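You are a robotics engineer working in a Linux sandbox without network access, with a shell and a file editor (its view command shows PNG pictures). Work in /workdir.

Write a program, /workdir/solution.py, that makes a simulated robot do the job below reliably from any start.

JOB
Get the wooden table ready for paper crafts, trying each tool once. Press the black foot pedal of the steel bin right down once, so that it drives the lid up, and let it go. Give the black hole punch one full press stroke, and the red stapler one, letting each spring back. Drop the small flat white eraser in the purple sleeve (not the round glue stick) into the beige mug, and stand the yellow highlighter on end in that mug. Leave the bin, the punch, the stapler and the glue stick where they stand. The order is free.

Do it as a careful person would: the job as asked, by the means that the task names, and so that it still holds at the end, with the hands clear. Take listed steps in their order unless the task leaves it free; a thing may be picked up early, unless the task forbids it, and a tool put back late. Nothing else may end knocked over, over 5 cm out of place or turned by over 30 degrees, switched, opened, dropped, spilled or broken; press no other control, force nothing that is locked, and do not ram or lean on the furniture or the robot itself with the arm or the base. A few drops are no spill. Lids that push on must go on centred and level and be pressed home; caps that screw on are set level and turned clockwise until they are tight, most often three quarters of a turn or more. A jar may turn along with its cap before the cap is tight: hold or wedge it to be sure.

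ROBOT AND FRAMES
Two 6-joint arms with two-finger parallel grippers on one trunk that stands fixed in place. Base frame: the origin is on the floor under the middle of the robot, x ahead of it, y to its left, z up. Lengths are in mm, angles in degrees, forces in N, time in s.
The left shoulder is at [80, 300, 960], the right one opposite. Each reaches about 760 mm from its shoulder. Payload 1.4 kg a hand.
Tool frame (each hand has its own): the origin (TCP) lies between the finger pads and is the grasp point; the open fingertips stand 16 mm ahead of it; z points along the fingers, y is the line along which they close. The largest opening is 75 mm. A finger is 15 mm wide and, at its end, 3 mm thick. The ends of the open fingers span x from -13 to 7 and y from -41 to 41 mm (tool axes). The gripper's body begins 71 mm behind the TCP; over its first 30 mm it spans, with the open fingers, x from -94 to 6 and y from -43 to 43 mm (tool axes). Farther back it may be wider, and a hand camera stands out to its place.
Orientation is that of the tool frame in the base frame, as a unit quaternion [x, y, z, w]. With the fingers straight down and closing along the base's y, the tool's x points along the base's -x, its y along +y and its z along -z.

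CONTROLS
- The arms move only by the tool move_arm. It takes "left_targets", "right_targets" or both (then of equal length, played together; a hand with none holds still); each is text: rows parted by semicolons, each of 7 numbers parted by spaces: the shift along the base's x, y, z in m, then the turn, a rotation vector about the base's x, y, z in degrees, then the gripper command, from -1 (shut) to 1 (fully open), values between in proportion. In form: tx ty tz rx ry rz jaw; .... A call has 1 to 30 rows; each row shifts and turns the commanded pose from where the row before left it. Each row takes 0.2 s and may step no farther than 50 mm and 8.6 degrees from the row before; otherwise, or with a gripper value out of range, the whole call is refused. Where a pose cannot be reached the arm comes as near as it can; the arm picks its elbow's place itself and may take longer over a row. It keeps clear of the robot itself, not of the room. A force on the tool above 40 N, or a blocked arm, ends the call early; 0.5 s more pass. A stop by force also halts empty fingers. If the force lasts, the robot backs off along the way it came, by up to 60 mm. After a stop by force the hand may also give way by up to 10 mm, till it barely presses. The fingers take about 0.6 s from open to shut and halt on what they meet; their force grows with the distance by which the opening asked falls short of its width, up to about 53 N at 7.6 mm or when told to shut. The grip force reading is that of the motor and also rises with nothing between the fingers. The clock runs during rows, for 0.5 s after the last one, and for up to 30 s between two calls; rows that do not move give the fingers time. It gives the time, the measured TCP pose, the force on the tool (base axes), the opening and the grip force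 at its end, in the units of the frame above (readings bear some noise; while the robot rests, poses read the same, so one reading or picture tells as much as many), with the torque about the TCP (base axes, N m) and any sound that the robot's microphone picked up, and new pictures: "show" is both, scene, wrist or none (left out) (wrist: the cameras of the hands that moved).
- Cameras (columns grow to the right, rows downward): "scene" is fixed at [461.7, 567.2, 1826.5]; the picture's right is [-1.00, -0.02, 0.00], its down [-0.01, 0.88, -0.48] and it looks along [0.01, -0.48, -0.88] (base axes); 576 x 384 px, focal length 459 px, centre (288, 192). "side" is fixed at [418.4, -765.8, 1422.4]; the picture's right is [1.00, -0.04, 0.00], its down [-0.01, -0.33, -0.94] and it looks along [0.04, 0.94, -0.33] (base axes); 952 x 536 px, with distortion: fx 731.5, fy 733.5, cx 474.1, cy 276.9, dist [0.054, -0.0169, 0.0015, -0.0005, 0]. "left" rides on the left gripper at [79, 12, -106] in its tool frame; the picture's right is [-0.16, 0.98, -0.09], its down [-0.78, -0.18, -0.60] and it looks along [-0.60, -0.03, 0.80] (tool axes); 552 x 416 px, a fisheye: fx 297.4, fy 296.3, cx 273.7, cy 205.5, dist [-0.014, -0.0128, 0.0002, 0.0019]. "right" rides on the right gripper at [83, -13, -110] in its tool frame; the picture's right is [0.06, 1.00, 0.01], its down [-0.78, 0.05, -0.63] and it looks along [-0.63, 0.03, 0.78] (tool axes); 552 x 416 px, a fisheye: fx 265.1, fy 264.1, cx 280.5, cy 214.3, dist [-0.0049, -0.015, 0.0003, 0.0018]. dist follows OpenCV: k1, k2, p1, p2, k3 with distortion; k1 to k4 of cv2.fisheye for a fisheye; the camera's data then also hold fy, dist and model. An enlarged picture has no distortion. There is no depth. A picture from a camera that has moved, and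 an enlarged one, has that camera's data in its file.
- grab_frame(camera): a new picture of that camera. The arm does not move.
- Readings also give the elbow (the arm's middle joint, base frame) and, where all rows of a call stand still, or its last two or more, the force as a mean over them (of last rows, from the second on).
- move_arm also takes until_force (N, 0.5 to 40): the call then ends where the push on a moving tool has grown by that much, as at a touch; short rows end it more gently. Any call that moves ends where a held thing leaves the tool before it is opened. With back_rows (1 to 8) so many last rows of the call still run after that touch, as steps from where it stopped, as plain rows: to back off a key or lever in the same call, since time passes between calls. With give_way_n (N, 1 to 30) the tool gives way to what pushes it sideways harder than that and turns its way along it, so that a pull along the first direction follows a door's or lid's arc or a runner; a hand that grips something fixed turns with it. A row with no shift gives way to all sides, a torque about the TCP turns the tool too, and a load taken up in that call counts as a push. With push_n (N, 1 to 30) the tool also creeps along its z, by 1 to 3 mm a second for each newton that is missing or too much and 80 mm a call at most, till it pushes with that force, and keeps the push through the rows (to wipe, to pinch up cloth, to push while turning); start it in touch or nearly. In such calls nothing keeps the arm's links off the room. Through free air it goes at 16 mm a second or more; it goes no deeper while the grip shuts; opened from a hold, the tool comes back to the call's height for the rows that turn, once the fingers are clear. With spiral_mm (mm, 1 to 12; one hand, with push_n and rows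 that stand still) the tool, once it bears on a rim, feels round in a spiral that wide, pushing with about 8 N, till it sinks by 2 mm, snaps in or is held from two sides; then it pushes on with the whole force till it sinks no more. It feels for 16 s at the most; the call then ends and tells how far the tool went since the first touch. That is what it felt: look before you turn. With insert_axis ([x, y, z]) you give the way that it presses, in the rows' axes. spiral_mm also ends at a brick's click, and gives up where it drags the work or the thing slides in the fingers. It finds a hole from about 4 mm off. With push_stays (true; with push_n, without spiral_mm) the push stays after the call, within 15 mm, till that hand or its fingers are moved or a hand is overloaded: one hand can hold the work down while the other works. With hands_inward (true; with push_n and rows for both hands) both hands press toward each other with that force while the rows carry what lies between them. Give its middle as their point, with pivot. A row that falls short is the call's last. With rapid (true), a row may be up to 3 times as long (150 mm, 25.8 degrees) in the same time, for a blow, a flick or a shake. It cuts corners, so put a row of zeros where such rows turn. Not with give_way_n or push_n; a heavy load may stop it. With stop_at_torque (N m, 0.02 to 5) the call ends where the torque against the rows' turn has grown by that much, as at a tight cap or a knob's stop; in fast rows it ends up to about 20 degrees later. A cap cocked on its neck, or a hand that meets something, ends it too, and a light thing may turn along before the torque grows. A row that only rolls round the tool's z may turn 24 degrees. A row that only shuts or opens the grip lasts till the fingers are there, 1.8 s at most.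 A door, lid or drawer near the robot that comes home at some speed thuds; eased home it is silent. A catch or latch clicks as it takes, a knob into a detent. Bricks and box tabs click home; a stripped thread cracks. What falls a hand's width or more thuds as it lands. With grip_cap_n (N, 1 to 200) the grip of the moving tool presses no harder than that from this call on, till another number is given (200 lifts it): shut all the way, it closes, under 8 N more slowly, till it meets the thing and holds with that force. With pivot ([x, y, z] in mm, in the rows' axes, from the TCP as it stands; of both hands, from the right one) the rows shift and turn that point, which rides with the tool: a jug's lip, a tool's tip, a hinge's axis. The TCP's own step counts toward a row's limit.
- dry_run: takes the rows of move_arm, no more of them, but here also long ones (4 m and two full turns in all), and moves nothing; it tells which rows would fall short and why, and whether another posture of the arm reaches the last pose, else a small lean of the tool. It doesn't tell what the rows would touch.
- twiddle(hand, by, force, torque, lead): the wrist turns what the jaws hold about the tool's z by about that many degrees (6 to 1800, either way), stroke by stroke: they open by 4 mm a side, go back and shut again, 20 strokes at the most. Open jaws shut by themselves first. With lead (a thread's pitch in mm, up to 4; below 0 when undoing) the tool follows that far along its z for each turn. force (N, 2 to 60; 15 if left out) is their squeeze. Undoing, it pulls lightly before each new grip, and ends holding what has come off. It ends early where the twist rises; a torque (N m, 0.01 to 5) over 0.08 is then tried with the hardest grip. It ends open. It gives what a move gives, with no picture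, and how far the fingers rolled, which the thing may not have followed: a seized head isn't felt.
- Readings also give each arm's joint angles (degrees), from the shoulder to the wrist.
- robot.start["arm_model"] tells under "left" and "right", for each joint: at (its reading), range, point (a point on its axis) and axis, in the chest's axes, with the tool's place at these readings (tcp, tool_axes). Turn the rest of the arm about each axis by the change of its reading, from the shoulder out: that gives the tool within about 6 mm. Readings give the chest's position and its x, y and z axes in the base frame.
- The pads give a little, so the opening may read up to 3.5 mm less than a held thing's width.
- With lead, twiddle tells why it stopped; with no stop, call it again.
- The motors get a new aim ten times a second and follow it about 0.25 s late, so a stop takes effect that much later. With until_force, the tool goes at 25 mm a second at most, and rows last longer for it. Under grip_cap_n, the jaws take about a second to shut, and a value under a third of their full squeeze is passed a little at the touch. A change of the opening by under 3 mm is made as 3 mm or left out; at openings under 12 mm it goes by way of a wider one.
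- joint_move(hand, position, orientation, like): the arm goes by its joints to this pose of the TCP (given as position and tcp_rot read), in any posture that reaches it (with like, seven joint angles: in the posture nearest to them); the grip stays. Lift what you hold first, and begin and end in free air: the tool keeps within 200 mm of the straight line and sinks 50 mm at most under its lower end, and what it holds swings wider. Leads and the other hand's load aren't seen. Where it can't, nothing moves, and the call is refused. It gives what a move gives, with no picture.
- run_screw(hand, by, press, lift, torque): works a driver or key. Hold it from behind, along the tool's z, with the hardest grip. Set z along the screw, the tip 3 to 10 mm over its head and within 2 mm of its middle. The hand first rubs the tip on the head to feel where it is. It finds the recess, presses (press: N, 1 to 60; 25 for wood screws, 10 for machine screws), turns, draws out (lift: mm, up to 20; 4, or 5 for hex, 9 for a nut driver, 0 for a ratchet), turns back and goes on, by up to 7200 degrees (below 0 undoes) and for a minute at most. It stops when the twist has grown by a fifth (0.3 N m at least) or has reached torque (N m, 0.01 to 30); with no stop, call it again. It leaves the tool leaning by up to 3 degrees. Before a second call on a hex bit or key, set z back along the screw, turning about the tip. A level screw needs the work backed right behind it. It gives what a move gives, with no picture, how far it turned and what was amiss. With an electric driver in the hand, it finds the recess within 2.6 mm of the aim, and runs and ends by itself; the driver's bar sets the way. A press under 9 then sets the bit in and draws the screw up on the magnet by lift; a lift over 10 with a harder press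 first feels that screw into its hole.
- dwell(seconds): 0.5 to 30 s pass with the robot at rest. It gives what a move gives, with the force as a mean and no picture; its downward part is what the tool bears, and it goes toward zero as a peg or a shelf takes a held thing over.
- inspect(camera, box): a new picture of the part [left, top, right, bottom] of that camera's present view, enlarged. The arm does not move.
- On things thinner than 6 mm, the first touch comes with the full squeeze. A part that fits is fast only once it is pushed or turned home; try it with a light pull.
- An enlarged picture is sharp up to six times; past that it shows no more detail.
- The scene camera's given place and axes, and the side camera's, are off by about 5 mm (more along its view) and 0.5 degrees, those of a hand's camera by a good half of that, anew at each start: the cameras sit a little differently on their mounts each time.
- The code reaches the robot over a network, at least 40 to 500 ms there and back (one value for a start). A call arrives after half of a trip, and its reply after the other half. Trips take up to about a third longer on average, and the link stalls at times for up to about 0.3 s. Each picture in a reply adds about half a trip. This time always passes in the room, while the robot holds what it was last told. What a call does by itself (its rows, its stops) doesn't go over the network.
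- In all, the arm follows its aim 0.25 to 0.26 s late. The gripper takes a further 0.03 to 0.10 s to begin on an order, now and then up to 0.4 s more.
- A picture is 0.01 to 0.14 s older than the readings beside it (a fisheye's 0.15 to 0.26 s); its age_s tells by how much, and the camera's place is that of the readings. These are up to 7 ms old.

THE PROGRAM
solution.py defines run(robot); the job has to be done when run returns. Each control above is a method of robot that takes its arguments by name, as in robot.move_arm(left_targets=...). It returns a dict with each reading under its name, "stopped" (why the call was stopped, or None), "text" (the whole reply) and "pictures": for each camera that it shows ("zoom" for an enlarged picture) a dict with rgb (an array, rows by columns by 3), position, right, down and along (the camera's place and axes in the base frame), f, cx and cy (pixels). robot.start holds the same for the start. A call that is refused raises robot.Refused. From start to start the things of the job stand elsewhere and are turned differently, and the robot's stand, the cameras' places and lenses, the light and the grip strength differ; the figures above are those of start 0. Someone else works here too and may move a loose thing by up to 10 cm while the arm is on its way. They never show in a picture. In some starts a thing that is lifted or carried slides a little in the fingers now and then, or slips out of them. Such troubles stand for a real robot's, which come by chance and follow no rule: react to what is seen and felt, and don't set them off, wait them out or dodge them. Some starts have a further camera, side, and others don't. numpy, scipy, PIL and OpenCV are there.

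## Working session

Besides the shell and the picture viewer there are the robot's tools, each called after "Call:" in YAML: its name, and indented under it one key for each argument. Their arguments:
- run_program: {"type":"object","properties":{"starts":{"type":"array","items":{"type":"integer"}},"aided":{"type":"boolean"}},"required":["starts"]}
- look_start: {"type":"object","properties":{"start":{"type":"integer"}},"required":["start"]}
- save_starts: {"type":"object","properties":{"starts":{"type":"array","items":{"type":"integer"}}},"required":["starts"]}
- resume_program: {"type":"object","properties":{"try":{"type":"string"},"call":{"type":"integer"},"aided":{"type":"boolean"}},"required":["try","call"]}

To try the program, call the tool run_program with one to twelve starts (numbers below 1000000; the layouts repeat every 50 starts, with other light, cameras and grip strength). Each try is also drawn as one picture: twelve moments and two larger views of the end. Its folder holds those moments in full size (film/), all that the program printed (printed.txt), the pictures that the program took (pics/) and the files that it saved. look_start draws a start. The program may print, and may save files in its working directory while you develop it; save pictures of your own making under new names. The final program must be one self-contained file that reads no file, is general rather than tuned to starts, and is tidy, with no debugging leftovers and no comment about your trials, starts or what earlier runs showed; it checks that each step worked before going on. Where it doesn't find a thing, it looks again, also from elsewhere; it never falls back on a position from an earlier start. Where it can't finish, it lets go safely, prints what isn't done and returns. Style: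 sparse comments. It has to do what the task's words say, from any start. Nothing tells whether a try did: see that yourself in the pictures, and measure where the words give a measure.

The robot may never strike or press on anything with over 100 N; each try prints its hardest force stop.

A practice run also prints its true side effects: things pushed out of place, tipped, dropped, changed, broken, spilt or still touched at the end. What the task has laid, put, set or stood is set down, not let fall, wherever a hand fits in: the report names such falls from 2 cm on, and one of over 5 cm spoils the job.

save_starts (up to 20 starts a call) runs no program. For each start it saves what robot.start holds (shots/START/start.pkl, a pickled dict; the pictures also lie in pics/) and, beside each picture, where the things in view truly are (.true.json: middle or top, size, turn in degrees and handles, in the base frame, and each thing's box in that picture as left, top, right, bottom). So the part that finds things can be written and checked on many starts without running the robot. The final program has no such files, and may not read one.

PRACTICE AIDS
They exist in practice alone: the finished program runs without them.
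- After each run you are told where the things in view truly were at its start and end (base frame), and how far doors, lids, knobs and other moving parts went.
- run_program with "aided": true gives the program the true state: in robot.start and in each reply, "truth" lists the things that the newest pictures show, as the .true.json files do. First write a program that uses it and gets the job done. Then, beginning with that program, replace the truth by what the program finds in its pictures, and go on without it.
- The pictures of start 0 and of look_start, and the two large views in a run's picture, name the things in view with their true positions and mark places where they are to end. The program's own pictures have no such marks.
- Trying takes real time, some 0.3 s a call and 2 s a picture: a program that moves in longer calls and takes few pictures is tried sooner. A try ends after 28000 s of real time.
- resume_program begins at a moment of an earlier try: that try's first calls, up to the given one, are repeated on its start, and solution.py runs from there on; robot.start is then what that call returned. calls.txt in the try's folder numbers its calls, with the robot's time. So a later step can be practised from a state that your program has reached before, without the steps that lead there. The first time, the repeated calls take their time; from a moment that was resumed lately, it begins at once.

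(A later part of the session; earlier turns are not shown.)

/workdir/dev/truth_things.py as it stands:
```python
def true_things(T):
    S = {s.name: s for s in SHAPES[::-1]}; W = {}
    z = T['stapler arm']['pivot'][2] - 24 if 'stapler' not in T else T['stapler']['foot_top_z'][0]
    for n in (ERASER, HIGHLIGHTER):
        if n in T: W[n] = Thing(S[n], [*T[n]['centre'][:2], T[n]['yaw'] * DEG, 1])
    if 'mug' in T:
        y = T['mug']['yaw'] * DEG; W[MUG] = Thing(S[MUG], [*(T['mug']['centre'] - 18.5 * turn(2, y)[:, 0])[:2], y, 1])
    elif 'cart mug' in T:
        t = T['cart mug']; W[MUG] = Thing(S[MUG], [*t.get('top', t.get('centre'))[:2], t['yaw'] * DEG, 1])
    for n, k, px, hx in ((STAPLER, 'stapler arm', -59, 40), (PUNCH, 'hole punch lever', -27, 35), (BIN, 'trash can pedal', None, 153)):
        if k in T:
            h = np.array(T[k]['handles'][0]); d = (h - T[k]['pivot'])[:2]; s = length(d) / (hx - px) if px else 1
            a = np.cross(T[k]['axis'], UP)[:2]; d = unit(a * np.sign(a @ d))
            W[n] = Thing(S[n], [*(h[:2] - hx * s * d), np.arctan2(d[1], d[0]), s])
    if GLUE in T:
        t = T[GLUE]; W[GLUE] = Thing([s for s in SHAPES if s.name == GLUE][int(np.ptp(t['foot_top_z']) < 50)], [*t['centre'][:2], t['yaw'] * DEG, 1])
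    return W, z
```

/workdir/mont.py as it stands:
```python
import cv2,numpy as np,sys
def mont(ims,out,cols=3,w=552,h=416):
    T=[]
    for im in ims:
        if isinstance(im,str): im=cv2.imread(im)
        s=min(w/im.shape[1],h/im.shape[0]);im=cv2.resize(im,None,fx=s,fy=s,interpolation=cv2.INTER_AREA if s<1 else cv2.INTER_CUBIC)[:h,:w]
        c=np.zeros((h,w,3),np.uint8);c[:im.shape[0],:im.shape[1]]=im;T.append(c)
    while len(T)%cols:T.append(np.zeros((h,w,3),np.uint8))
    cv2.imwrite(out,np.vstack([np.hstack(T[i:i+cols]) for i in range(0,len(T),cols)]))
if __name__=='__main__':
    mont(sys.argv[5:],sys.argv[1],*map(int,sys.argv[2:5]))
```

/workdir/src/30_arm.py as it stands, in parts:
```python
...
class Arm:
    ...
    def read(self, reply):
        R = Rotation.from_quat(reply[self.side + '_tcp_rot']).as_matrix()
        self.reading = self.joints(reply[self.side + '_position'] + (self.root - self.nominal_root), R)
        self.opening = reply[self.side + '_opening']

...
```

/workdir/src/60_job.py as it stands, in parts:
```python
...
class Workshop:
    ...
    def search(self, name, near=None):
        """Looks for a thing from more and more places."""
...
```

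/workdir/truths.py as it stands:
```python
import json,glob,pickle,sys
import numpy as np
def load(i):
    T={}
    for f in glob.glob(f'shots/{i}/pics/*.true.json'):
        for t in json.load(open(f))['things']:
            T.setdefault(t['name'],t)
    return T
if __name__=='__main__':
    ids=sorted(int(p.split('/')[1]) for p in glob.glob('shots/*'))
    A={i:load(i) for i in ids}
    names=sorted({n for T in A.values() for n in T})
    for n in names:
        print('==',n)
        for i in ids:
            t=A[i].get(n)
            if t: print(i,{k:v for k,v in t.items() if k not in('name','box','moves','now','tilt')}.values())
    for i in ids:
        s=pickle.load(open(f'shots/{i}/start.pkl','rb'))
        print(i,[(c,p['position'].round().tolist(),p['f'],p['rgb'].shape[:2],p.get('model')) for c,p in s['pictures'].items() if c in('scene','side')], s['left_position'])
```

```bash
cd /workdir && cat src/40_view.py src/50_scene.py; ls runs/026_start179 runs/026_start179/film
```

```text
# Pictures.

COLOURS = ['red', 'purple', 'yellow', 'dark', 'cream', 'pale', 'dusky']
CIRCLE = turn(2, np.arange(0, 360, 20) * DEG)[:, 0]
Outline = namedtuple('Outline', 'points normals colours parts')


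def colour_maps(rgb):
    """How much of each colour a pixel has, scaled so that a thing stands out from the wood by 1 or more."""
    r, g, b = np.moveaxis(cv2.GaussianBlur(rgb.astype(np.float32), (0, 0), .7), 2, 0)
    light = np.maximum(np.maximum(r, g), b) + 40
    return np.vstack([np.clip(((r - g - .7 * abs(g - b)) / light - .12) / .16, 0, 3),
                      np.clip((np.minimum(b - g, 2.5 * (r - g)) / light - .02) / .16, 0, 3),
                      np.clip((g - b - abs(r - g)) / (light + 100) / .09, 0, 3),
                      -np.log(np.maximum(r + abs(r - b), 25) + 30) / .27,
                      (np.log(g + 30) + 20 * (g - .6 * r - .4 * b) / (g + 50)) / .55,
                      (2 * b - r) / (light + 20) / .12,
                      (np.log(.6 * b + .4 * r + 15) - 1.2 * np.log(g + 15)) / .24])


def sample(image, pixels):
    return cv2.remap(image, pixels.astype(np.float32), None, cv2.INTER_LINEAR, borderValue=np.nan)


def axes_across(ray):
    first = unit(np.cross(ray, [.001, .002, 1]))
    return np.array([first, np.cross(unit(ray), first)])


def pierces(part, eye, points, beyond, grown):
    """Whether the rays from the eye to the points, lengthened by the factor beyond, meet the part."""
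    rate = (points - eye) @ part.planes[:, :3].T + 1e-9
    crossing = (grown - part.planes[:, :3] @ eye - part.planes[:, 3]) / rate
    return np.where(rate < 0, crossing, 0).max(1) < np.where(rate > 0, crossing, beyond).min(1)


class View:
    """A picture with its camera. Pictures from one place share a station."""

    def __init__(self, picture, station):
        self.station = station
        self.maps = colour_maps(picture['rgb'])
        self.height, self.width = picture['rgb'].shape[:2]
        self.focal = np.array([picture['f'], picture.get('fy', picture['f'])])
        self.centre = np.array([picture['cx'], picture['cy']]) - .5
        self.fisheye, self.dist = picture.get('model') == 'fisheye', picture.get('dist', np.zeros(5))
        self.eye = np.array(picture['position'], float)
        self.axes = Rotation.from_matrix(np.c_[picture['right'], picture['down'], picture['along']]).as_matrix()
        self.blind = np.full((self.height, self.width), np.nan, np.float32)
        self.blind[2:-2, 2:-2] = 0
        if self.fisheye:
            rows, columns = np.indices(self.blind.shape)
            self.blind[np.hypot(columns - self.centre[0], rows - self.centre[1]) > .99 * self.focal[0]] = np.nan

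    def project(self, points):
        x, y, z = np.moveaxis((points - self.eye) @ self.axes, -1, 0)
        if self.fisheye:
            r = np.hypot(x, y) + 1e-9
            angle = np.arctan2(r, z)
            gain = angle / r * np.polyval([*self.dist[::-1], 1], np.minimum(angle, 1.3) ** 2)
            return np.stack([x * gain, y * gain], -1) * self.focal + self.centre
        k1, k2, p1, p2, k3 = self.dist
        x, y = x / np.maximum(z, 20), y / np.maximum(z, 20)
        r = np.minimum(x * x + y * y, 1.5)
        gain = np.polyval([k3, k2, k1, 1], r) + 2 * (p1 * y + p2 * x)
        return np.stack([x * gain + p2 * r, y * gain + p1 * r], -1) * self.focal + self.centre

    def grain(self, point):
        """A pixel's width at this point."""
        return length(point - self.eye) / self.focal[0]

    def blot(self, mask, loop):
        cv2.fillPoly(mask, [np.clip(self.project(loop), -1e4, 1e4).round().astype(np.int32)], np.nan)

    def hide_balls(self, centres, radii):
        for centre, radius in zip(centres, radii):
            ray = centre - self.eye
            if ray @ self.axes[:, 2] > radius + 25:
                self.blot(self.blind, centre + (radius + 4 + length(ray) / 70) * CIRCLE[:, :2] @ axes_across(ray))

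    def rim(self, corners, spacing):
        """Points along the outline of a convex body as seen from here, and their outward normals."""
        middle, rays = corners.mean(0), corners - self.eye
        ahead = middle - self.eye
        flat = rays @ axes_across(ahead).T / np.maximum(rays @ ahead / (ahead @ ahead), .05)[:, None]
        loop = cv2.convexHull(flat.astype(np.float32), returnPoints=False).ravel()
        loop = np.r_[loop, loop[0]]
        way = np.r_[0, np.cumsum(length(np.diff(flat[loop], axis=0)))]
        share, side = np.modf(np.interp(np.arange(spacing / 2, way[-1], spacing), way, np.arange(len(way))))
        start, end = corners[loop[side.astype(int)]], corners[loop[side.astype(int) + 1]]
        points = start + share[:, None] * (end - start)
        normals = unit(np.cross(end - start, points - self.eye))
        return points, normals * np.sign(((points - middle) * normals).sum(1))[:, None]

    def outline(self, shape, origin, axes, spacing=4):
        """The rims of a shape's parts, less what other parts hide or continue in the same colour."""
        inverse = np.linalg.inv(axes).T
        eye, pieces = (self.eye - origin) @ inverse, []
        for number, part in enumerate(shape.parts):
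            if not part.colour:
                continue
            points, normals = self.rim(origin + part.corners @ axes.T, spacing)
            shown = np.ones(len(points), bool)
            for other in shape.parts:
                if other is not part and other.colour == part.colour:
                    shown &= ~pierces(other, eye, (points + 1.5 * normals - origin) @ inverse, 9, 0)
                elif other is not part:
                    shown &= ~pierces(other, eye, (points - origin) @ inverse, 1, -1)
            count = shown.sum()
            pieces.append((points[shown], normals[shown], np.full(count, COLOURS.index(part.colour)),
                           np.full(count, number)))
        return Outline(*map(np.concatenate, zip(*pieces)))

    def colour(self, colours, pixels, blind):
        return sample(self.maps, pixels + np.multiply.outer(colours, [0, self.height])) + sample(blind, pixels)

    def contrast(self, outline, blind, width, shifts=np.zeros((1, 2))):
        """For each shift in pixels and each point of the outline: 1 at a clear edge, 0 at none, NaN if unseen."""
        if not len(outline.points):
            return np.zeros((len(shifts), 0))
        width = max(width, 1.6 * self.grain(outline.points[0]))
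        pixels = (self.project(outline.points + d * outline.normals) for d in (-width, width))
        inner, outer = (self.colour(outline.colours, side + shifts[:, None], blind) for side in pixels)
        return np.clip(inner - outer, -.3, 1)

    def slide(self, outline, blind, reach, width):
        """The evidence for the outline where it fits best within reach, and the shift in pixels to there."""
        if not len(outline.points):
            return 0., np.zeros(2)
        grain = self.grain(outline.points[0])
        shifts = disc_grid(reach, max(width, 1.2 * grain))
        evidence = np.nansum(self.contrast(outline, blind, width, shifts / grain) - .35, 1)
        best = np.argmax(evidence - .15 * np.abs(evidence) * (length(shifts) / reach) ** 2)
        return evidence[best], shifts[best] / grain

    def edges(self, outline, blind, shift, reach):
        """How far outside each point the picture's edge lies, and how strong it is."""
        grain = self.grain(outline.points[0])
        step = max(grain, 1) / 4
        across = np.arange(-int(2 * reach / step) - 5, int(2 * reach / step) + 6) * step
        pixels = self.project(outline.points + across[:, None, None] * outline.normals) + shift
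        profile = self.colour(outline.colours, pixels, blind)
        fall = np.nan_to_num(profile[:-10] - profile[10:]) * np.exp(-(across[5:-5, None] / reach) ** 2 / 4)
        peak = np.maximum(fall - .7 * fall.max(0), 0) + 1e-9
        return across[5:-5] @ peak / peak.sum(0), np.clip(fall.max(0), 0, 1) * np.isfinite(profile[len(across) // 2])

    def displaced(self, points, shift):
        """The points, moved across their rays so that they show so many pixels farther."""
        across = axes_across(points.mean(0) - self.eye)
        slopes = self.project(points[:, None] + across) - self.project(points)[:, None]
        return points + (shift @ np.linalg.inv(slopes)) @ across


# What is known of the table and the things on it.

WORK_AREA = np.stack(np.meshgrid(np.arange(-150., 1150, 4), np.arange(-1100., 1100, 4), indexing='ij'), -1)
JOINT_ERROR = np.array([.4, .5, .5, 2.2, 2, 2]) * DEG
IN_SHADE = {ERASER: COLOURS.index('dusky'), HIGHLIGHTER: COLOURS.index('yellow')}
Sighting = namedtuple('Sighting', 'view thing points planes weights noise')


def mount_error(shift, degrees):
    return np.diag([shift, shift, 2.2 * shift] + [degrees * DEG] * 3)


def arm_error(arm):
    """The errors of the joints and the root, which nearly cancel at the TCP in the resting posture."""
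    p = arm.pose(arm.reading + np.eye(7, 6) * JOINT_ERROR)[0]
    return np.block([[np.diag(JOINT_ERROR), np.zeros((6, 3))], [(p[6] - p[:6]).T, 2.5 * np.eye(3)]])


def twisted(p, R, twist):
    return p + R @ twist[:3], R @ cv2.Rodrigues(twist[3:])[0]


def grade(contrast):
    """What share of an outline shows, and how well that share matches."""
    shown = np.isfinite(contrast).sum()
    return shown / max(len(contrast), 20), np.nansum(contrast) / max(shown, 1)


class Thing:
    """A shape with its place: x, y, yaw and scale."""

    def __init__(self, shape, place):
        self.shape, self.place, self.columns = shape, np.array(place, float), None

    def frame(self, table):
        return np.r_[self.place[:2], table], turn(2, self.place[2]) * self.place[3]

    def point(self, table, x=0., z=0.):
        origin, axes = self.frame(table)
        return origin + axes @ [x, 0, z]

    def corners(self, table):
        origin, axes = self.frame(table)
        return [origin + part.corners @ axes.T for part in self.shape.parts]

    def blocks(self, table):
        yaw, scale = self.place[2:]
        return [Block(*self.point(table, part.middle[0])[:2], yaw, *scale * part.half[:2], scale * part.rounding,
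                      table + scale * part.corners[:, 2].max(), part.wall, table + scale * part.corners[:, 2].min())
                for part in self.shape.parts]


class Fingers(Thing):
    """The open fingers, in the tool frame."""

    def __init__(self):
        super().__init__(OPEN_FINGERS, [0, 0, 0, 1])

    def frame(self, table):
        return np.zeros(3), np.eye(3)


class Scene:
    def __init__(self, arms):
        self.arms = arms
        self.state, self.prior, self.firmness, self.covariance = np.zeros(0), np.zeros(0), *np.zeros((2, 0, 0))
        self.table_column = self.unknown(np.diag([30]), 900)
        self.arm_columns = {arm: self.unknown(arm_error(arm)) for arm in arms}
        self.mount_columns = {arm.side: self.unknown(mount_error(1.7, .25)) for arm in arms}
        self.mount_columns.update({camera: self.unknown(mount_error(3.5, .4)) for camera in ('scene', 'side')})
        self.things, self.views, self.sightings, self.on_table = {}, [], [], []

    @property
    def table(self):
        return self.state[0]

    def unknown(self, errors, guess=0.):
        guess, covariance = guess + np.zeros(len(errors)), errors @ errors.T
        self.state, self.prior = np.r_[self.state, guess], np.r_[self.prior, guess]
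        self.firmness = block_diag(self.firmness, np.linalg.inv(covariance))
        self.covariance = block_diag(self.covariance, covariance)
        return np.arange(len(self.state) - len(errors), len(self.state))

    def table_block(self):
        return Block(0, 0, 0, 5000, 5000, 0, self.table)

    def blocks(self, but=None):
        return [block for name, thing in self.things.items() if name != but for block in thing.blocks(self.table)]

    def forget_views(self):
        for view in self.views:
            view.maps = view.blind = None
        self.views = []

    def add_view(self, camera, picture):
        arm = next((arm for arm in self.arms if arm.side == camera), None)
        view = View(picture, (camera, *np.round(picture['position'] / 40)))
        view.arm, view.columns, view.mount = arm, self.mount_columns[camera], (view.eye, view.axes)
        if arm:
            p, R = arm.pose(arm.reading)
            view.reading, view.mount = arm.reading, ((view.eye + arm.root - arm.nominal_root - p) @ R, R.T @ view.axes)
            view.columns = np.r_[view.columns, self.unknown(mount_error(1, .15)), self.arm_columns[arm]]
            if arm.opening > WIDEST - 1:
                self.calibrate(camera, picture, view.mount)
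        self.place_camera(view)
        for arm in self.arms:
            view.hide_balls(*arm.balls(arm.q, arm.opening))
        self.views.append(view)
        return view

    def calibrate(self, camera, picture, mount):
        """Learns how a hand's camera sits on its mount from where the open fingers show."""
        view = View(picture, None)
        view.arm, view.columns, view.mount = None, self.mount_columns[camera], mount
        self.place_camera(view)
        self.fit([view], [Fingers()])
        view.maps = view.blind = None

    def place_camera(self, view):
        """Sets the camera's pose from the state, and its shift and turn for a change in each unknown."""
        values = self.state[view.columns]
        if view.arm:
            p, R = view.arm.pose(view.reading + values[12:18] + 1e-5 * np.eye(7, 6))
            eye, axes = twisted(*view.mount, values[:6] + values[6:12])
            eyes, view.axes = p + R @ eye + values[18:] + view.arm.nominal_root - view.arm.root, R[-1] @ axes
            view.eye = eyes[-1]
            by_mount = block_diag(view.axes, view.axes)
            by_joints = np.c_[eyes[:6] - view.eye, Rotation.from_matrix(R[:6] @ R[-1].T).as_rotvec()].T / 1e-5
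            view.slopes = np.c_[by_mount, by_mount, by_joints, np.eye(6, 3)]
        else:
            view.eye, view.axes = twisted(*view.mount, values)
            view.slopes = block_diag(view.axes, view.axes)

    def set_state(self, state):
        self.state = state
        for arm, columns in self.arm_columns.items():
            arm.offsets, arm.root = state[columns[:6]], arm.nominal_root + state[columns[6:]]
        for view in {*self.views, *(sighting.view for sighting in self.sightings)}:
            self.place_camera(view)
        for thing in {sighting.thing for sighting in self.sightings if sighting.thing.columns is not None}:
            thing.place = state[thing.columns]

    def misfit(self, view, thing, points, normals):
        """The points' distances from planes through the eye, their slopes, and the unknowns these belong to."""
        rays, arms = points - view.eye, points - thing.point(self.table)
        by_table = normals @ (thing.point(1) - thing.point(0))
        slopes = np.c_[by_table, np.c_[-normals, np.cross(normals, rays)] @ view.slopes]
        columns = np.r_[self.table_column, view.columns]
        if thing.columns is not None:
            slopes = np.c_[slopes, normals[:, :2], np.cross(arms, normals)[:, 2], (arms * normals).sum(1)]
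            columns = np.r_[columns, thing.columns]
        return (rays * normals).sum(1), slopes, columns

    def solve(self, patience):
        for outlier in patience:
            matrix, pull = self.firmness.copy(), self.firmness @ (self.prior - self.state)
            for view, thing, points, planes, weights, noise in self.sightings:
                origin, axes = thing.frame(self.table)
                misfit, slopes, columns = self.misfit(view, thing, origin + points @ axes.T, planes @ view.axes.T)
                weighted = slopes.T * weights / (noise ** 2 + (misfit / outlier) ** 2)
                matrix[np.ix_(columns, columns)] += weighted @ slopes
                pull[columns] -= weighted @ misfit
            self.covariance = np.linalg.inv(matrix)
            self.set_state(self.state + self.covariance @ pull)

    def doubt(self, view, thing):
        """How far from where it is expected the thing may show in this view."""
        point = thing.point(self.table)
        _, slopes, columns = self.misfit(view, thing, np.array([point, point]), axes_across(point - view.eye))
        return min(45, 3 + 2.5 * np.sqrt(np.trace(slopes @ self.covariance[np.ix_(columns, columns)] @ slopes.T)))

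    def mask(self, view, things):
        blind = view.blind.copy()
        for thing in things:
            for corners in thing.corners(self.table):
                points, normals = view.rim(corners, 6)
                view.blot(blind, points + 3 * normals)
        return blind

    def blind_to(self, view, thing):
        """The view's mask, with the things that stand before this one."""
        distance = length(thing.place[:2] - view.eye[:2])
        return self.mask(view, [other for name, other in self.things.items()
                                if name != thing.shape.name and length(other.place[:2] - view.eye[:2]) < distance])

    def in_view(self, view, thing):
        point = thing.point(self.table, z=thing.shape.spots[0].z)
        if thing.shape.name == MUG and unit(view.eye - point)[2] < .2:
            return False
        margin, pixel = thing.shape.radius / view.grain(point), view.project(point)
        return (pixel > -margin).all() and (pixel < [view.width + margin, view.height + margin]).all()

    def sight(self, view, thing, search):
        """Measures the thing's edges in this view, after a search nearby if asked."""
        self.sightings = [s for s in self.sightings if s.view is not view or s.thing is not thing]
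        if not self.in_view(view, thing):
            return
        origin, axes = thing.frame(self.table)
        outline, blind, grain = view.outline(thing.shape, origin, axes), self.blind_to(view, thing), view.grain(origin)
        shift = view.slide(outline, blind, self.doubt(view, thing), 3)[1] if search else np.zeros(2)
        share, match = grade(view.contrast(outline, blind, 3, shift[None])[0])
        if share > .25 and match > .45:
            outward, strength = view.edges(outline, blind, shift, (2.5 if search else 1.2) + grain / 2)
            rays = unit(view.displaced(outline.points + outward[:, None] * outline.normals, shift) - view.eye)
            planes = unit(outline.normals - rays * (rays * outline.normals).sum(1)[:, None]) @ view.axes
            weights = strength ** 2 * min(.25, 12 / (strength ** 2).sum())
            points = (outline.points - origin) @ np.linalg.inv(axes).T
            self.sightings.append(Sighting(view, thing, points, planes, weights, .6 + .4 * grain))

    def fit(self, views, things):
        for search, patience in ((True, (30, 6, 2)), (True, (6, 2)), (False, (2, 1.5))):
            for view, thing in itertools.product(views, things):
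                self.sight(view, thing, search)
            self.solve(patience)

    def verdict(self, view, thing, reach=0):
        """Whether the view shows the thing in its place, or within reach of it: yes 1, no -1, can't tell 0."""
        if not self.in_view(view, thing):
            return 0
        outline, blind = view.outline(thing.shape, *thing.frame(self.table)), self.blind_to(view, thing)
        shift = view.slide(outline, blind, reach, 2)[1] if reach else np.zeros(2)
        contrast = view.contrast(outline, blind, 3, shift[None])[0]
        share, match = grade(contrast[outline.parts == 0])
        overall = grade(contrast)[1]
        return int(share > .35 and match > .6 and overall > .5) - int(share > .6 and max(match, overall) < .4)

    def votes(self, name, reach=0):
        return sum(self.verdict(view, self.things[name], reach) for view in self.views)

    def mouth(self, view):
        """The view's mask for what shows through the mug's mouth."""
        outside = np.zeros_like(view.blind)
        view.blot(outside, self.things[MUG].point(self.table, z=MUG_RIM) + 43 * CIRCLE)
        return np.where(np.isnan(outside), view.blind, np.float32(np.nan))

    def shows_in_mug(self, view, name):
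        colour = np.split(view.maps, len(COLOURS))[IN_SHADE[name]][np.isfinite(self.mouth(view))]
        grain = view.grain(self.things[MUG].point(self.table, z=MUG_RIM / 2))
        return len(colour) > 0 and (colour > np.median(colour) + .95).sum() * grain ** 2 > 60

    def on_mug_floor(self, view, name):
        """Where the thing lies or stands in the mug, as a block about the mug's middle."""
        floor, blind, fits = self.things[MUG].point(self.table, z=MUG_FLOOR), self.mouth(view), []
        half, faces = np.array(SIZES[name]) / 2, [*turn(1, [0, -90 * DEG, 90 * DEG]), turn(0, 90 * DEG)]
        for yaw, face in itertools.product(np.arange(0, 360, 10) * DEG, faces):
            axes, (a, b, rise) = turn(2, yaw) @ face, abs(face) @ half
            outline = view.outline(shape_of(name), floor + rise * UP - half[2] * axes[:, 2], axes)
            outline.colours[outline.parts == 0] = IN_SHADE[name]
            evidence, shift = view.slide(outline, blind, 44 - a / 1.5, 2)
            ray = view.displaced(floor + rise * UP[None], shift)[0] - view.eye
            middle = view.eye + ray * (floor[2] + rise - view.eye[2]) / ray[2] - floor
            overhang = length(abs(middle @ turn(2, yaw))[:2] + [a, b]) - 46
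            fits.append((evidence - 2 * max(overhang, 0), Block(*middle[:2], yaw, a, b, 0, MUG_RIM, 0, -MUG_RIM)))
        return max(fits)[1]

    def in_hand(self, arm, hold):
        """The hold that fits the views best, if the thing may have swung or slid between the fingers."""
        (p, R), size = arm.pose(arm.q), SIZES[hold.name]

        def outline(view, swing, slide, flip):
            changed = hold.changed(swing * DEG, slide)
            axes = R @ turn(1, -changed.angle) @ turn(2, flip * DEG)
            return view.outline(shape_of(hold.name), p + R @ changed.middle - size.height / 2 * axes[:, 2], axes)

        def fits(*change):
            return [view.slide(outline(view, *change), view.blind, 3 if view.arm else 6, 2) for view in self.views]

        def match(shifts, *change):
            return sum(np.nansum(view.contrast(outline(view, *change), view.blind, 2, shift[None]) - .35)
                       for view, shift in zip(self.views, shifts))

        swing, slide, flip, slides = 0, 0, 0, grid(range(-96, 49, 3), (0, 180))
        for swings in (np.arange(-39, 40, 3), np.arange(-3, 3.1, 1.5)):
            swing = max(swing + swings, key=lambda s: sum(fit[0] for fit in fits(s, slide, flip)) - abs(s) / 10)
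            shifts = [shift for _, shift in fits(swing, slide, flip)]
            slide, flip = max(slides, key=lambda s: match(shifts, swing, *s) - abs(s[0]) ** .5 / 2)
        return hold.changed(swing * DEG, slide)

    def places(self, shape, spot, count):
        """Where on the table the views agree best that this spot of colour lies."""
        points = np.dstack([WORK_AREA, np.full(WORK_AREA.shape[:2], self.table + spot.z)])
        span = np.arange(-int(spot.ring / 4 + spot.width), int(spot.ring / 4 + spot.width) + 1) * 4.
        off = (np.hypot(*np.meshgrid(span, span)) - spot.ring) / spot.width
        kernels = [kernel / kernel.sum() for kernel in (np.exp(-off ** 2), np.exp(-off ** 2 / 4))]
        votes = np.zeros(points.shape[:2], np.float32)
        for view in self.views:
            blind = self.mask(view, [thing for name, thing in self.things.items() if name != shape.name])
            colour = view.colour(COLOURS.index(spot.colour), view.project(points), blind)
            layers = np.dstack([np.nan_to_num(colour), np.isfinite(colour)]).astype(np.float32)
            if spot.slim:
                broad = cv2.morphologyEx(np.nan_to_num(colour, nan=9), cv2.MORPH_OPEN, np.ones((11, 11)))
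                layers[..., 0] = np.maximum(layers[..., 0] - broad, 0)
            inner, outer = (cv2.filter2D(layers, -1, kernel) for kernel in kernels)
            excess = np.maximum(inner[..., 0] - inner[..., 1] * outer[..., 0] / np.maximum(outer[..., 1], .01), 0)
            votes += excess / (excess + .5)
        votes[np.min([length(WORK_AREA - arm.root[:2]) for arm in self.arms], 0) > 1000] = 0
        for block in TRUNK + self.blocks(but=shape.name):
            votes[block.footprint().gap(points) < 10 + spot.ring] = 0
        peaks = np.flatnonzero((votes == cv2.dilate(votes, np.ones((15, 15)))) & (votes > .01))
        return list(WORK_AREA.reshape(-1, 2)[peaks[np.argsort(-votes.flat[peaks])[:count]]])

    def guess(self, shape, spot, place):
        """The evidence for the shape with its spot near this place, and the thing turned as fits best."""
        unturned = Thing(shape, [*place, 0, 1])
        views = [(view, self.blind_to(view, unturned), 8 + spot.width / 4 + self.doubt(view, unturned))
                 for view in self.views if self.in_view(view, unturned)]

        def evidence(yaw, width):
            thing = Thing(shape, [*place - spot.x * turn(2, yaw)[:2, 0], yaw, 1])
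            outlines = (view.outline(shape, *thing.frame(self.table), 7) for view, _, _ in views)
            return sum(max(view.slide(outline, blind, reach, width)[0], 0)
                       for outline, (view, blind, reach) in zip(outlines, views)), thing

        step = min(14 / shape.radius, 20 * DEG)
        coarse = sorted(np.arange(0, 2 * np.pi, step), key=lambda yaw: -evidence(yaw, 5)[0])[:4]
        return max((evidence(yaw + change * step, 3) for yaw in coarse for change in (-1 / 3, 0, 1 / 3)),
                   key=lambda pair: pair[0])

    def adopt(self, thing):
        """Fits a guessed thing to the views, and keeps it if it stands free and shows from two stations."""
        thing.columns = self.unknown(np.diag([12, 12, .15, thing.shape.size_error]), thing.place)
        before = self.state, self.covariance, self.sightings
        self.fit(self.views, [thing])
        verdicts = [self.verdict(view, thing) for view in self.views]
        stations = {view.station for view, verdict in zip(self.views, verdicts) if verdict > 0}
        free = all(block.footprint().gap(thing.point(self.table)) > 5 for block in self.blocks(but=thing.shape.name))
        if free and len(stations) > 1 and sum(verdicts) > 0:
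            self.things[thing.shape.name] = thing
            self.on_table += thing.corners(self.table)
            return True
        state, self.covariance, self.sightings = before
        self.set_state(state)
        return False

    def leads(self, name, count):
        """Shapes, spots and places to try for a thing, the likeliest first."""
        shapes = {spot: shape for shape in SHAPES if shape.name == name for spot in shape.spots}
        ranked = [(rank, shape, spot, place) for spot, shape in shapes.items()
                  for rank, place in enumerate(self.places(shape, spot, count))]
        return [lead[1:] for lead in sorted(ranked, key=lambda lead: lead[0])]

    def find(self, name):
        for shape, spot, place in self.leads(name, 3):
            rivals = [other for other in SHAPES
                      if other is not shape and other.spots[0].colour == spot.colour == 'purple']
            guesses = [self.guess(shape, spot, place)] + [self.guess(other, other.spots[0], place) for other in rivals]
            thing = max(guesses, key=lambda pair: pair[0])[1]
            if thing.shape.name == name and self.adopt(thing):
                return True
        return False


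runs/026_start179:
calls.txt
film
film.png
log.pkl
notes.txt
pics
printed.txt
solution.py

runs/026_start179/film:
00_0s.png
01_16s.png
02_47s.png
03_57s.png
04_80s.png
05_93s.png
06_106s.png
07_136s.png
08_158s.png
09_168s.png
10_186s.png
11_210s.png
```

View /workdir/runs/026_start179/film.png

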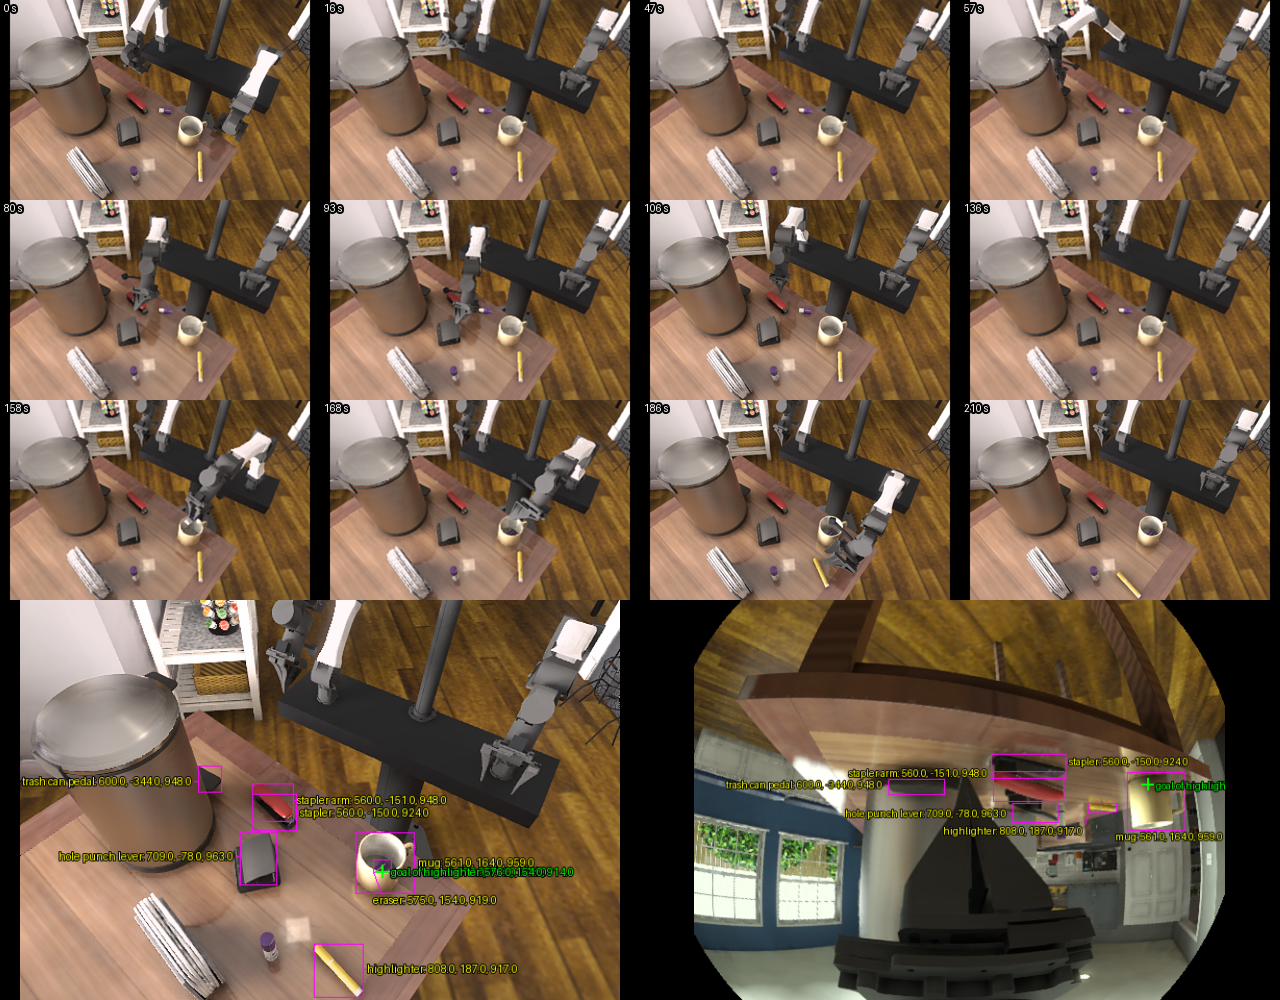

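```bash
cd /workdir && sed -n 108,140p runs/026_start179/calls.txt | cut -c1-220; cat dev/ptest.py; cat dev/lab.py | head -80
```

```text
108 161.0 s grab_frame
109 162.3 s move_arm
110 163.6 s move_arm
111 166.8 s move_arm
112 167.9 s dwell
113 168.0 s grab_frame
114 176.2 s move_arm
115 177.4 s dwell
116 177.4 s grab_frame
117 177.7 s grab_frame
118 178.1 s grab_frame
119 184.8 s move_arm
120 185.9 s dwell
121 186.0 s grab_frame
122 186.3 s grab_frame
123 187.9 s move_arm
124 189.3 s move_arm
125 190.0 s move_arm
126 190.8 s move_arm
127 191.6 s move_arm
128 191.6 s grab_frame
129 193.0 s move_arm
130 194.0 s move_arm
131 194.8 s move_arm
132 195.5 s move_arm
133 197.9 s move_arm
134 199.3 s move_arm
135 201.2 s move_arm
136 203.7 s move_arm
137 204.8 s dwell
138 204.9 s grab_frame
139 205.2 s grab_frame
140 205.5 s grab_frame
exec(open('dev/lab.py').read())
def RR(p): return np.reshape(p.turns,(-1,3,3))[-1]
def desc(p): return f"{p.arm.side[0]}{p.cost:.0f}/t{tilt(RR(p)):.0f}" if np.isfinite(p.cost) else 'NONE'
for i in map(int,sys.argv[1:]):
    r=types.SimpleNamespace(start=pickle.load(open(f'shots/{i}/start.pkl','rb')));arms=[Arm(r,s) for s in('left','right')];sc=Scene(arms)
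    sc.things,sc.state[0]=true_things(load(i));pl=Planner(sc);o=[];t=time.time()
    if MUG not in sc.things: sc.things[MUG]=Thing(shape_of(MUG),[251,813,162*DEG,1])
    for th in sc.things.values():
        og,ax=th.frame(0);pl.scene.on_table+=th.corners(0)
    for n in LEVERS: o.append(n[:3]+':'+desc(pl.press(n)))
    for n in SIZES:
      for k in range(3):
        p=pl.pick(n,40+60*k)
        if not np.isfinite(p.cost): o.append(n[:3]+':NONE');break
        s=f"{n[:3]}:{desc(p)} b{np.arcsin(abs(RR(p)[2,1]))/DEG:.0f} l{p.hold.angle/DEG:.0f}{chr(87)*(p.opening>55)}>"
        if p.direct:
            d=pl.deliver(p.arm,p.hold)
            o.append(s+desc(d)+(f" h{(d.offsets[-1]+RR(d)@p.hold.middle)[2]:.0f}" if n==ERASER else f" lean{np.arccos(min(1,-RR(d)[2]@p.hold.axis))/DEG:.0f} ft{(d.offsets[-1]+RR(d)@(p.hold.middle+61*p.hold.axis))[:2]@unit(-(RR(d)@p.hold.axis)[:2]):.0f}"));break
        d=pl.lay(p.arm,p.hold);o.append(s+f'lay{length(d.thing.place[:2]-sc.things[n].place[:2]):.0f}');sc.things[n].place=d.thing.place
      del sc.things[n]
    print(i,*o,f'{time.time()-t:.0f}s',sep=' | ',flush=True)
import os;os.environ['OMP_NUM_THREADS']=os.environ['OPENBLAS_NUM_THREADS']='1'
import sys,glob,pickle,time,types;sys.path[:0]=['.','dev']
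for _f in sorted(glob.glob('src/*.py')): exec(compile(open(_f).read(),_f,'exec'))
cv2.setNumThreads(1)
from mont import mont
from truths import load
np.set_printoptions(precision=1,suppress=True,linewidth=190)
exec(open('dev/truth_things.py').read())
def rebuild(path,upto=None):
    L=pickle.load(open(path+'/log.pkl','rb'));r=types.SimpleNamespace(start=L['start'])
    arms=[Arm(r,s) for s in('left','right')];sc=Scene(arms)
    if L['views'][0][0]=='left': L['views']=L['views'][2:]
    for a in arms: sc.add_view(a.side,L['start']['pictures'][a.side])
    sc.forget_views()
    for e in L['views'][:upto]: feed(sc,e)
    return sc,L
def feed(sc,e):
    cam,pic,st=e[:3]
    for a,(q,o) in zip(sc.arms,st): a.reading,a.opening=q,o
    pic=dict(pic);pic['rgb']=cv2.imdecode(pic['rgb'],1);v=sc.add_view(cam,pic);v.rgb=pic['rgb'];return v
def draw(sc,v,things=None,k=1):
    im=cv2.resize(v.rgb[...,::-1],None,fx=k,fy=k,interpolation=cv2.INTER_CUBIC)
    m=cv2.resize(np.isnan(v.blind).astype(np.uint8),None,fx=k,fy=k)>0;im[m]=im[m]//2+np.uint8([60,0,0])
    for t in things or sc.things.values():
        if not sc.in_view(v,t): continue
        o=v.outline(t.shape,*t.frame(sc.table));c=v.contrast(o,sc.blind_to(v,t),3)[0]
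        for u,cc in zip(v.project(o.points),c):
            if np.isfinite(cc): cv2.circle(im,tuple(((u+.5)*k-.5).round().astype(int).tolist()),k-1,(0,255,0) if cc>.5 else (255,0,255),-1)
    return im
def errors(sc,T):
    W,z=true_things(T);o=[f'z{sc.table-z:+.0f}']
    for n in NEEDED+[GLUE,NAPKINS]:
        t=sc.things.get(n)
        if t is None: o.append(n[:4]+':NONE');continue
        vd=[sc.verdict(v,t) for v in sc.views];s=f'+{vd.count(1)}'+(f'-{vd.count(-1)}' if -1 in vd else '')
        if n in W:
            d=t.place-W[n].place;a=(d[2]/DEG+180)%360-180
            o.append(f'{n[:4]}{s}({d[0]:.0f},{d[1]:.0f},{a:.0f})'+('!!' if length(d[:2])>15 or abs(a)>8 and n!=GLUE else ''))
        else: o.append(n[:4]+s)
    return ' '.join(o)
def replay(path,upto):
    sc,L=rebuild(path,0);V=L['views'];n=max(i for i,v in enumerate(V) if not v[5])+1
    for e in V[:n]: feed(sc,e)
    for k in NEEDED+[GLUE,NAPKINS]: sc.find(k)
    sc.fit(sc.views,sc.things.values())
    for e in V[n:upto]:
        for k in list(sc.things):
            if k not in e[5]: del sc.things[k]
        for k in e[5]:
            if k not in sc.things: sc.find(k)
        if e[4]==0: sc.forget_views()
        v=feed(sc,e);sc.fit([v],sc.things.values())
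    return sc,L
def crop(sc,v,t,r=60,out=300):
    c=v.project(t.point(sc.table,z=t.shape.spots[0].z));h=r/v.grain(t.point(sc.table));k=out/2/h
    M=np.array([[k,0,out/2-k*c[0]],[0,k,out/2-k*c[1]]]);im=cv2.warpAffine(np.ascontiguousarray(v.rgb[...,::-1]),M,(out,out),flags=cv2.INTER_CUBIC)
    o=v.outline(t.shape,*t.frame(sc.table));bl=sc.blind_to(v,t);cc=v.contrast(o,bl,3)[0]
    for u,x in zip(v.project(o.points),cc):
        cv2.circle(im,tuple((M@np.r_[u,1]).round().astype(int).tolist()),1,(255,0,0) if not np.isfinite(x) else (0,255,0) if x>.5 else (255,0,255),-1)
    g=grade(cc[o.parts==0]);cv2.putText(im,f'{v.station[0]} {g[0]:.2f} {g[1]:.2f} {grade(cc)[1]:.2f} v{sc.verdict(v,t)} {sc.verdict(v,t,8)}',(3,14),0,.45,(0,255,255),1)
    return im
```

```bash
cd /workdir && python3 - <<'E'
import glob,re
for f in sorted(glob.glob('runs/0[12]*_start*/notes.txt')):
    if int(f[5:8])<17: continue
    L=open(f).read().split('\n')
    for i,l in enumerate(L):
        m=re.search(r'plan (highlighter|eraser) (\w+) cost (\d+) tilt (\d+) bank (-?\d+) (\S+) (\w+)',l)
        if m:
            rest=[]
            for k in L[i+1:]:
                if ' plan ' in k: break
                rest.append(k)
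            bad=[k for k in rest if 'not in the hand' in k]
            op=re.search(r'open (\S+)',rest[0]) if rest else None
            if abs(int(m[5]))>=15 or bad: print(f[5:-10],m.groups(),op and op[1],'FAIL' if bad else 'ok')
E
```

```text
018_start15 ('highlighter', 'left', '53', '25', '-15', '20', 'True') 45.1 ok
018_start22 ('highlighter', 'left', '72', '25', '-15', '20', 'True') 44.9 ok
018_start26 ('highlighter', 'left', '92', '28', '-20', '20', 'True') 45.1 ok
019_start58 ('highlighter', 'left', '117', '33', '-15', '-30', 'False') 44.5 ok
019_start59 ('highlighter', 'left', '113', '32', '25', '20', 'True') None FAIL
019_start68 ('highlighter', 'left', '71', '33', '15', '30', 'True') 44.7 ok
019_start76 ('highlighter', 'left', '124', '33', '-15', '30', 'True') 44.9 ok
021_start123 ('highlighter', 'left', '96', '28', '20', '20', 'True') None FAIL
021_start131 ('highlighter', 'left', '100', '15', '15', '0', 'True') 44.6 ok
022_start51 ('eraser', 'left', '90', '25', '15', '-20', 'True') 50.0 ok
022_start53 ('highlighter', 'left', '60', '25', '15', '20', 'True') 45.0 ok
022_start82 ('highlighter', 'left', '72', '25', '15', '20', 'True') 45.3 ok
022_start86 ('highlighter', 'left', '54', '30', '-5', '30', 'True') None FAIL
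022_start86 ('highlighter', 'left', '107', '28', '-20', '20', 'True') 45.1 ok
023_start123 ('highlighter', 'left', '69', '28', '20', '20', 'True') 45.2 ok
023_start86 ('eraser', 'left', '194', '42', '15', '-40', 'False') 73.9 ok
023_start86 ('eraser', 'left', '158', '42', '15', '-40', 'True') 50.1 ok
024_start151 ('eraser', 'left', '92', '25', '15', '-20', 'True') 50.6 ok
024_start158 ('highlighter', 'left', '125', '33', '-15', '-30', 'False') 44.9 ok
024_start159 ('highlighter', 'left', '111', '32', '25', '20', 'True') 45.3 ok
024_start160 ('highlighter', 'left', '93', '30', '0', '30', 'True') 44.9 FAIL
024_start161 ('highlighter', 'left', '85', '22', '20', '10', 'True') 44.9 ok
025_start165 ('eraser', 'left', '77', '18', '15', '-10', 'True') 50.2 ok
025_start165 ('highlighter', 'left', '48', '25', '-15', '20', 'True') 44.6 ok
025_start167 ('eraser', 'right', '132', '33', '-15', '-30', 'True') 49.9 ok
025_start168 ('highlighter', 'left', '83', '33', '15', '30', 'True') 45.2 ok
025_start174 ('eraser', 'left', '92', '15', '15', '0', 'True') 49.8 ok
025_start175 ('eraser', 'left', '49', '0', '0', '0', 'True') None FAIL
025_start175 ('eraser', 'left', '69', '41', '10', '-40', 'True') 49.7 FAIL
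025_start175 ('eraser', 'left', '69', '41', '10', '-40', 'True') 49.7 FAIL
025_start175 ('eraser', 'left', '69', '41', '10', '-40', 'True') 49.7 FAIL
025_start175 ('eraser', 'left', '69', '41', '10', '-40', 'True') 49.7 FAIL
025_start175 ('eraser', 'left', '69', '41', '10', '-40', 'True') 49.7 FAIL
025_start176 ('highlighter', 'left', '94', '25', '-15', '20', 'True') 44.8 ok
026_start168 ('highlighter', 'left', '67', '33', '15', '30', 'True') 45.2 ok
026_start179 ('highlighter', 'left', '330', '41', '-30', '30', 'False') 68.8 FAIL
026_start181 ('highlighter', 'left', '100', '18', '15', '10', 'True') 44.6 ok
026_start182 ('highlighter', 'left', '76', '25', '15', '20', 'True') None FAIL
```

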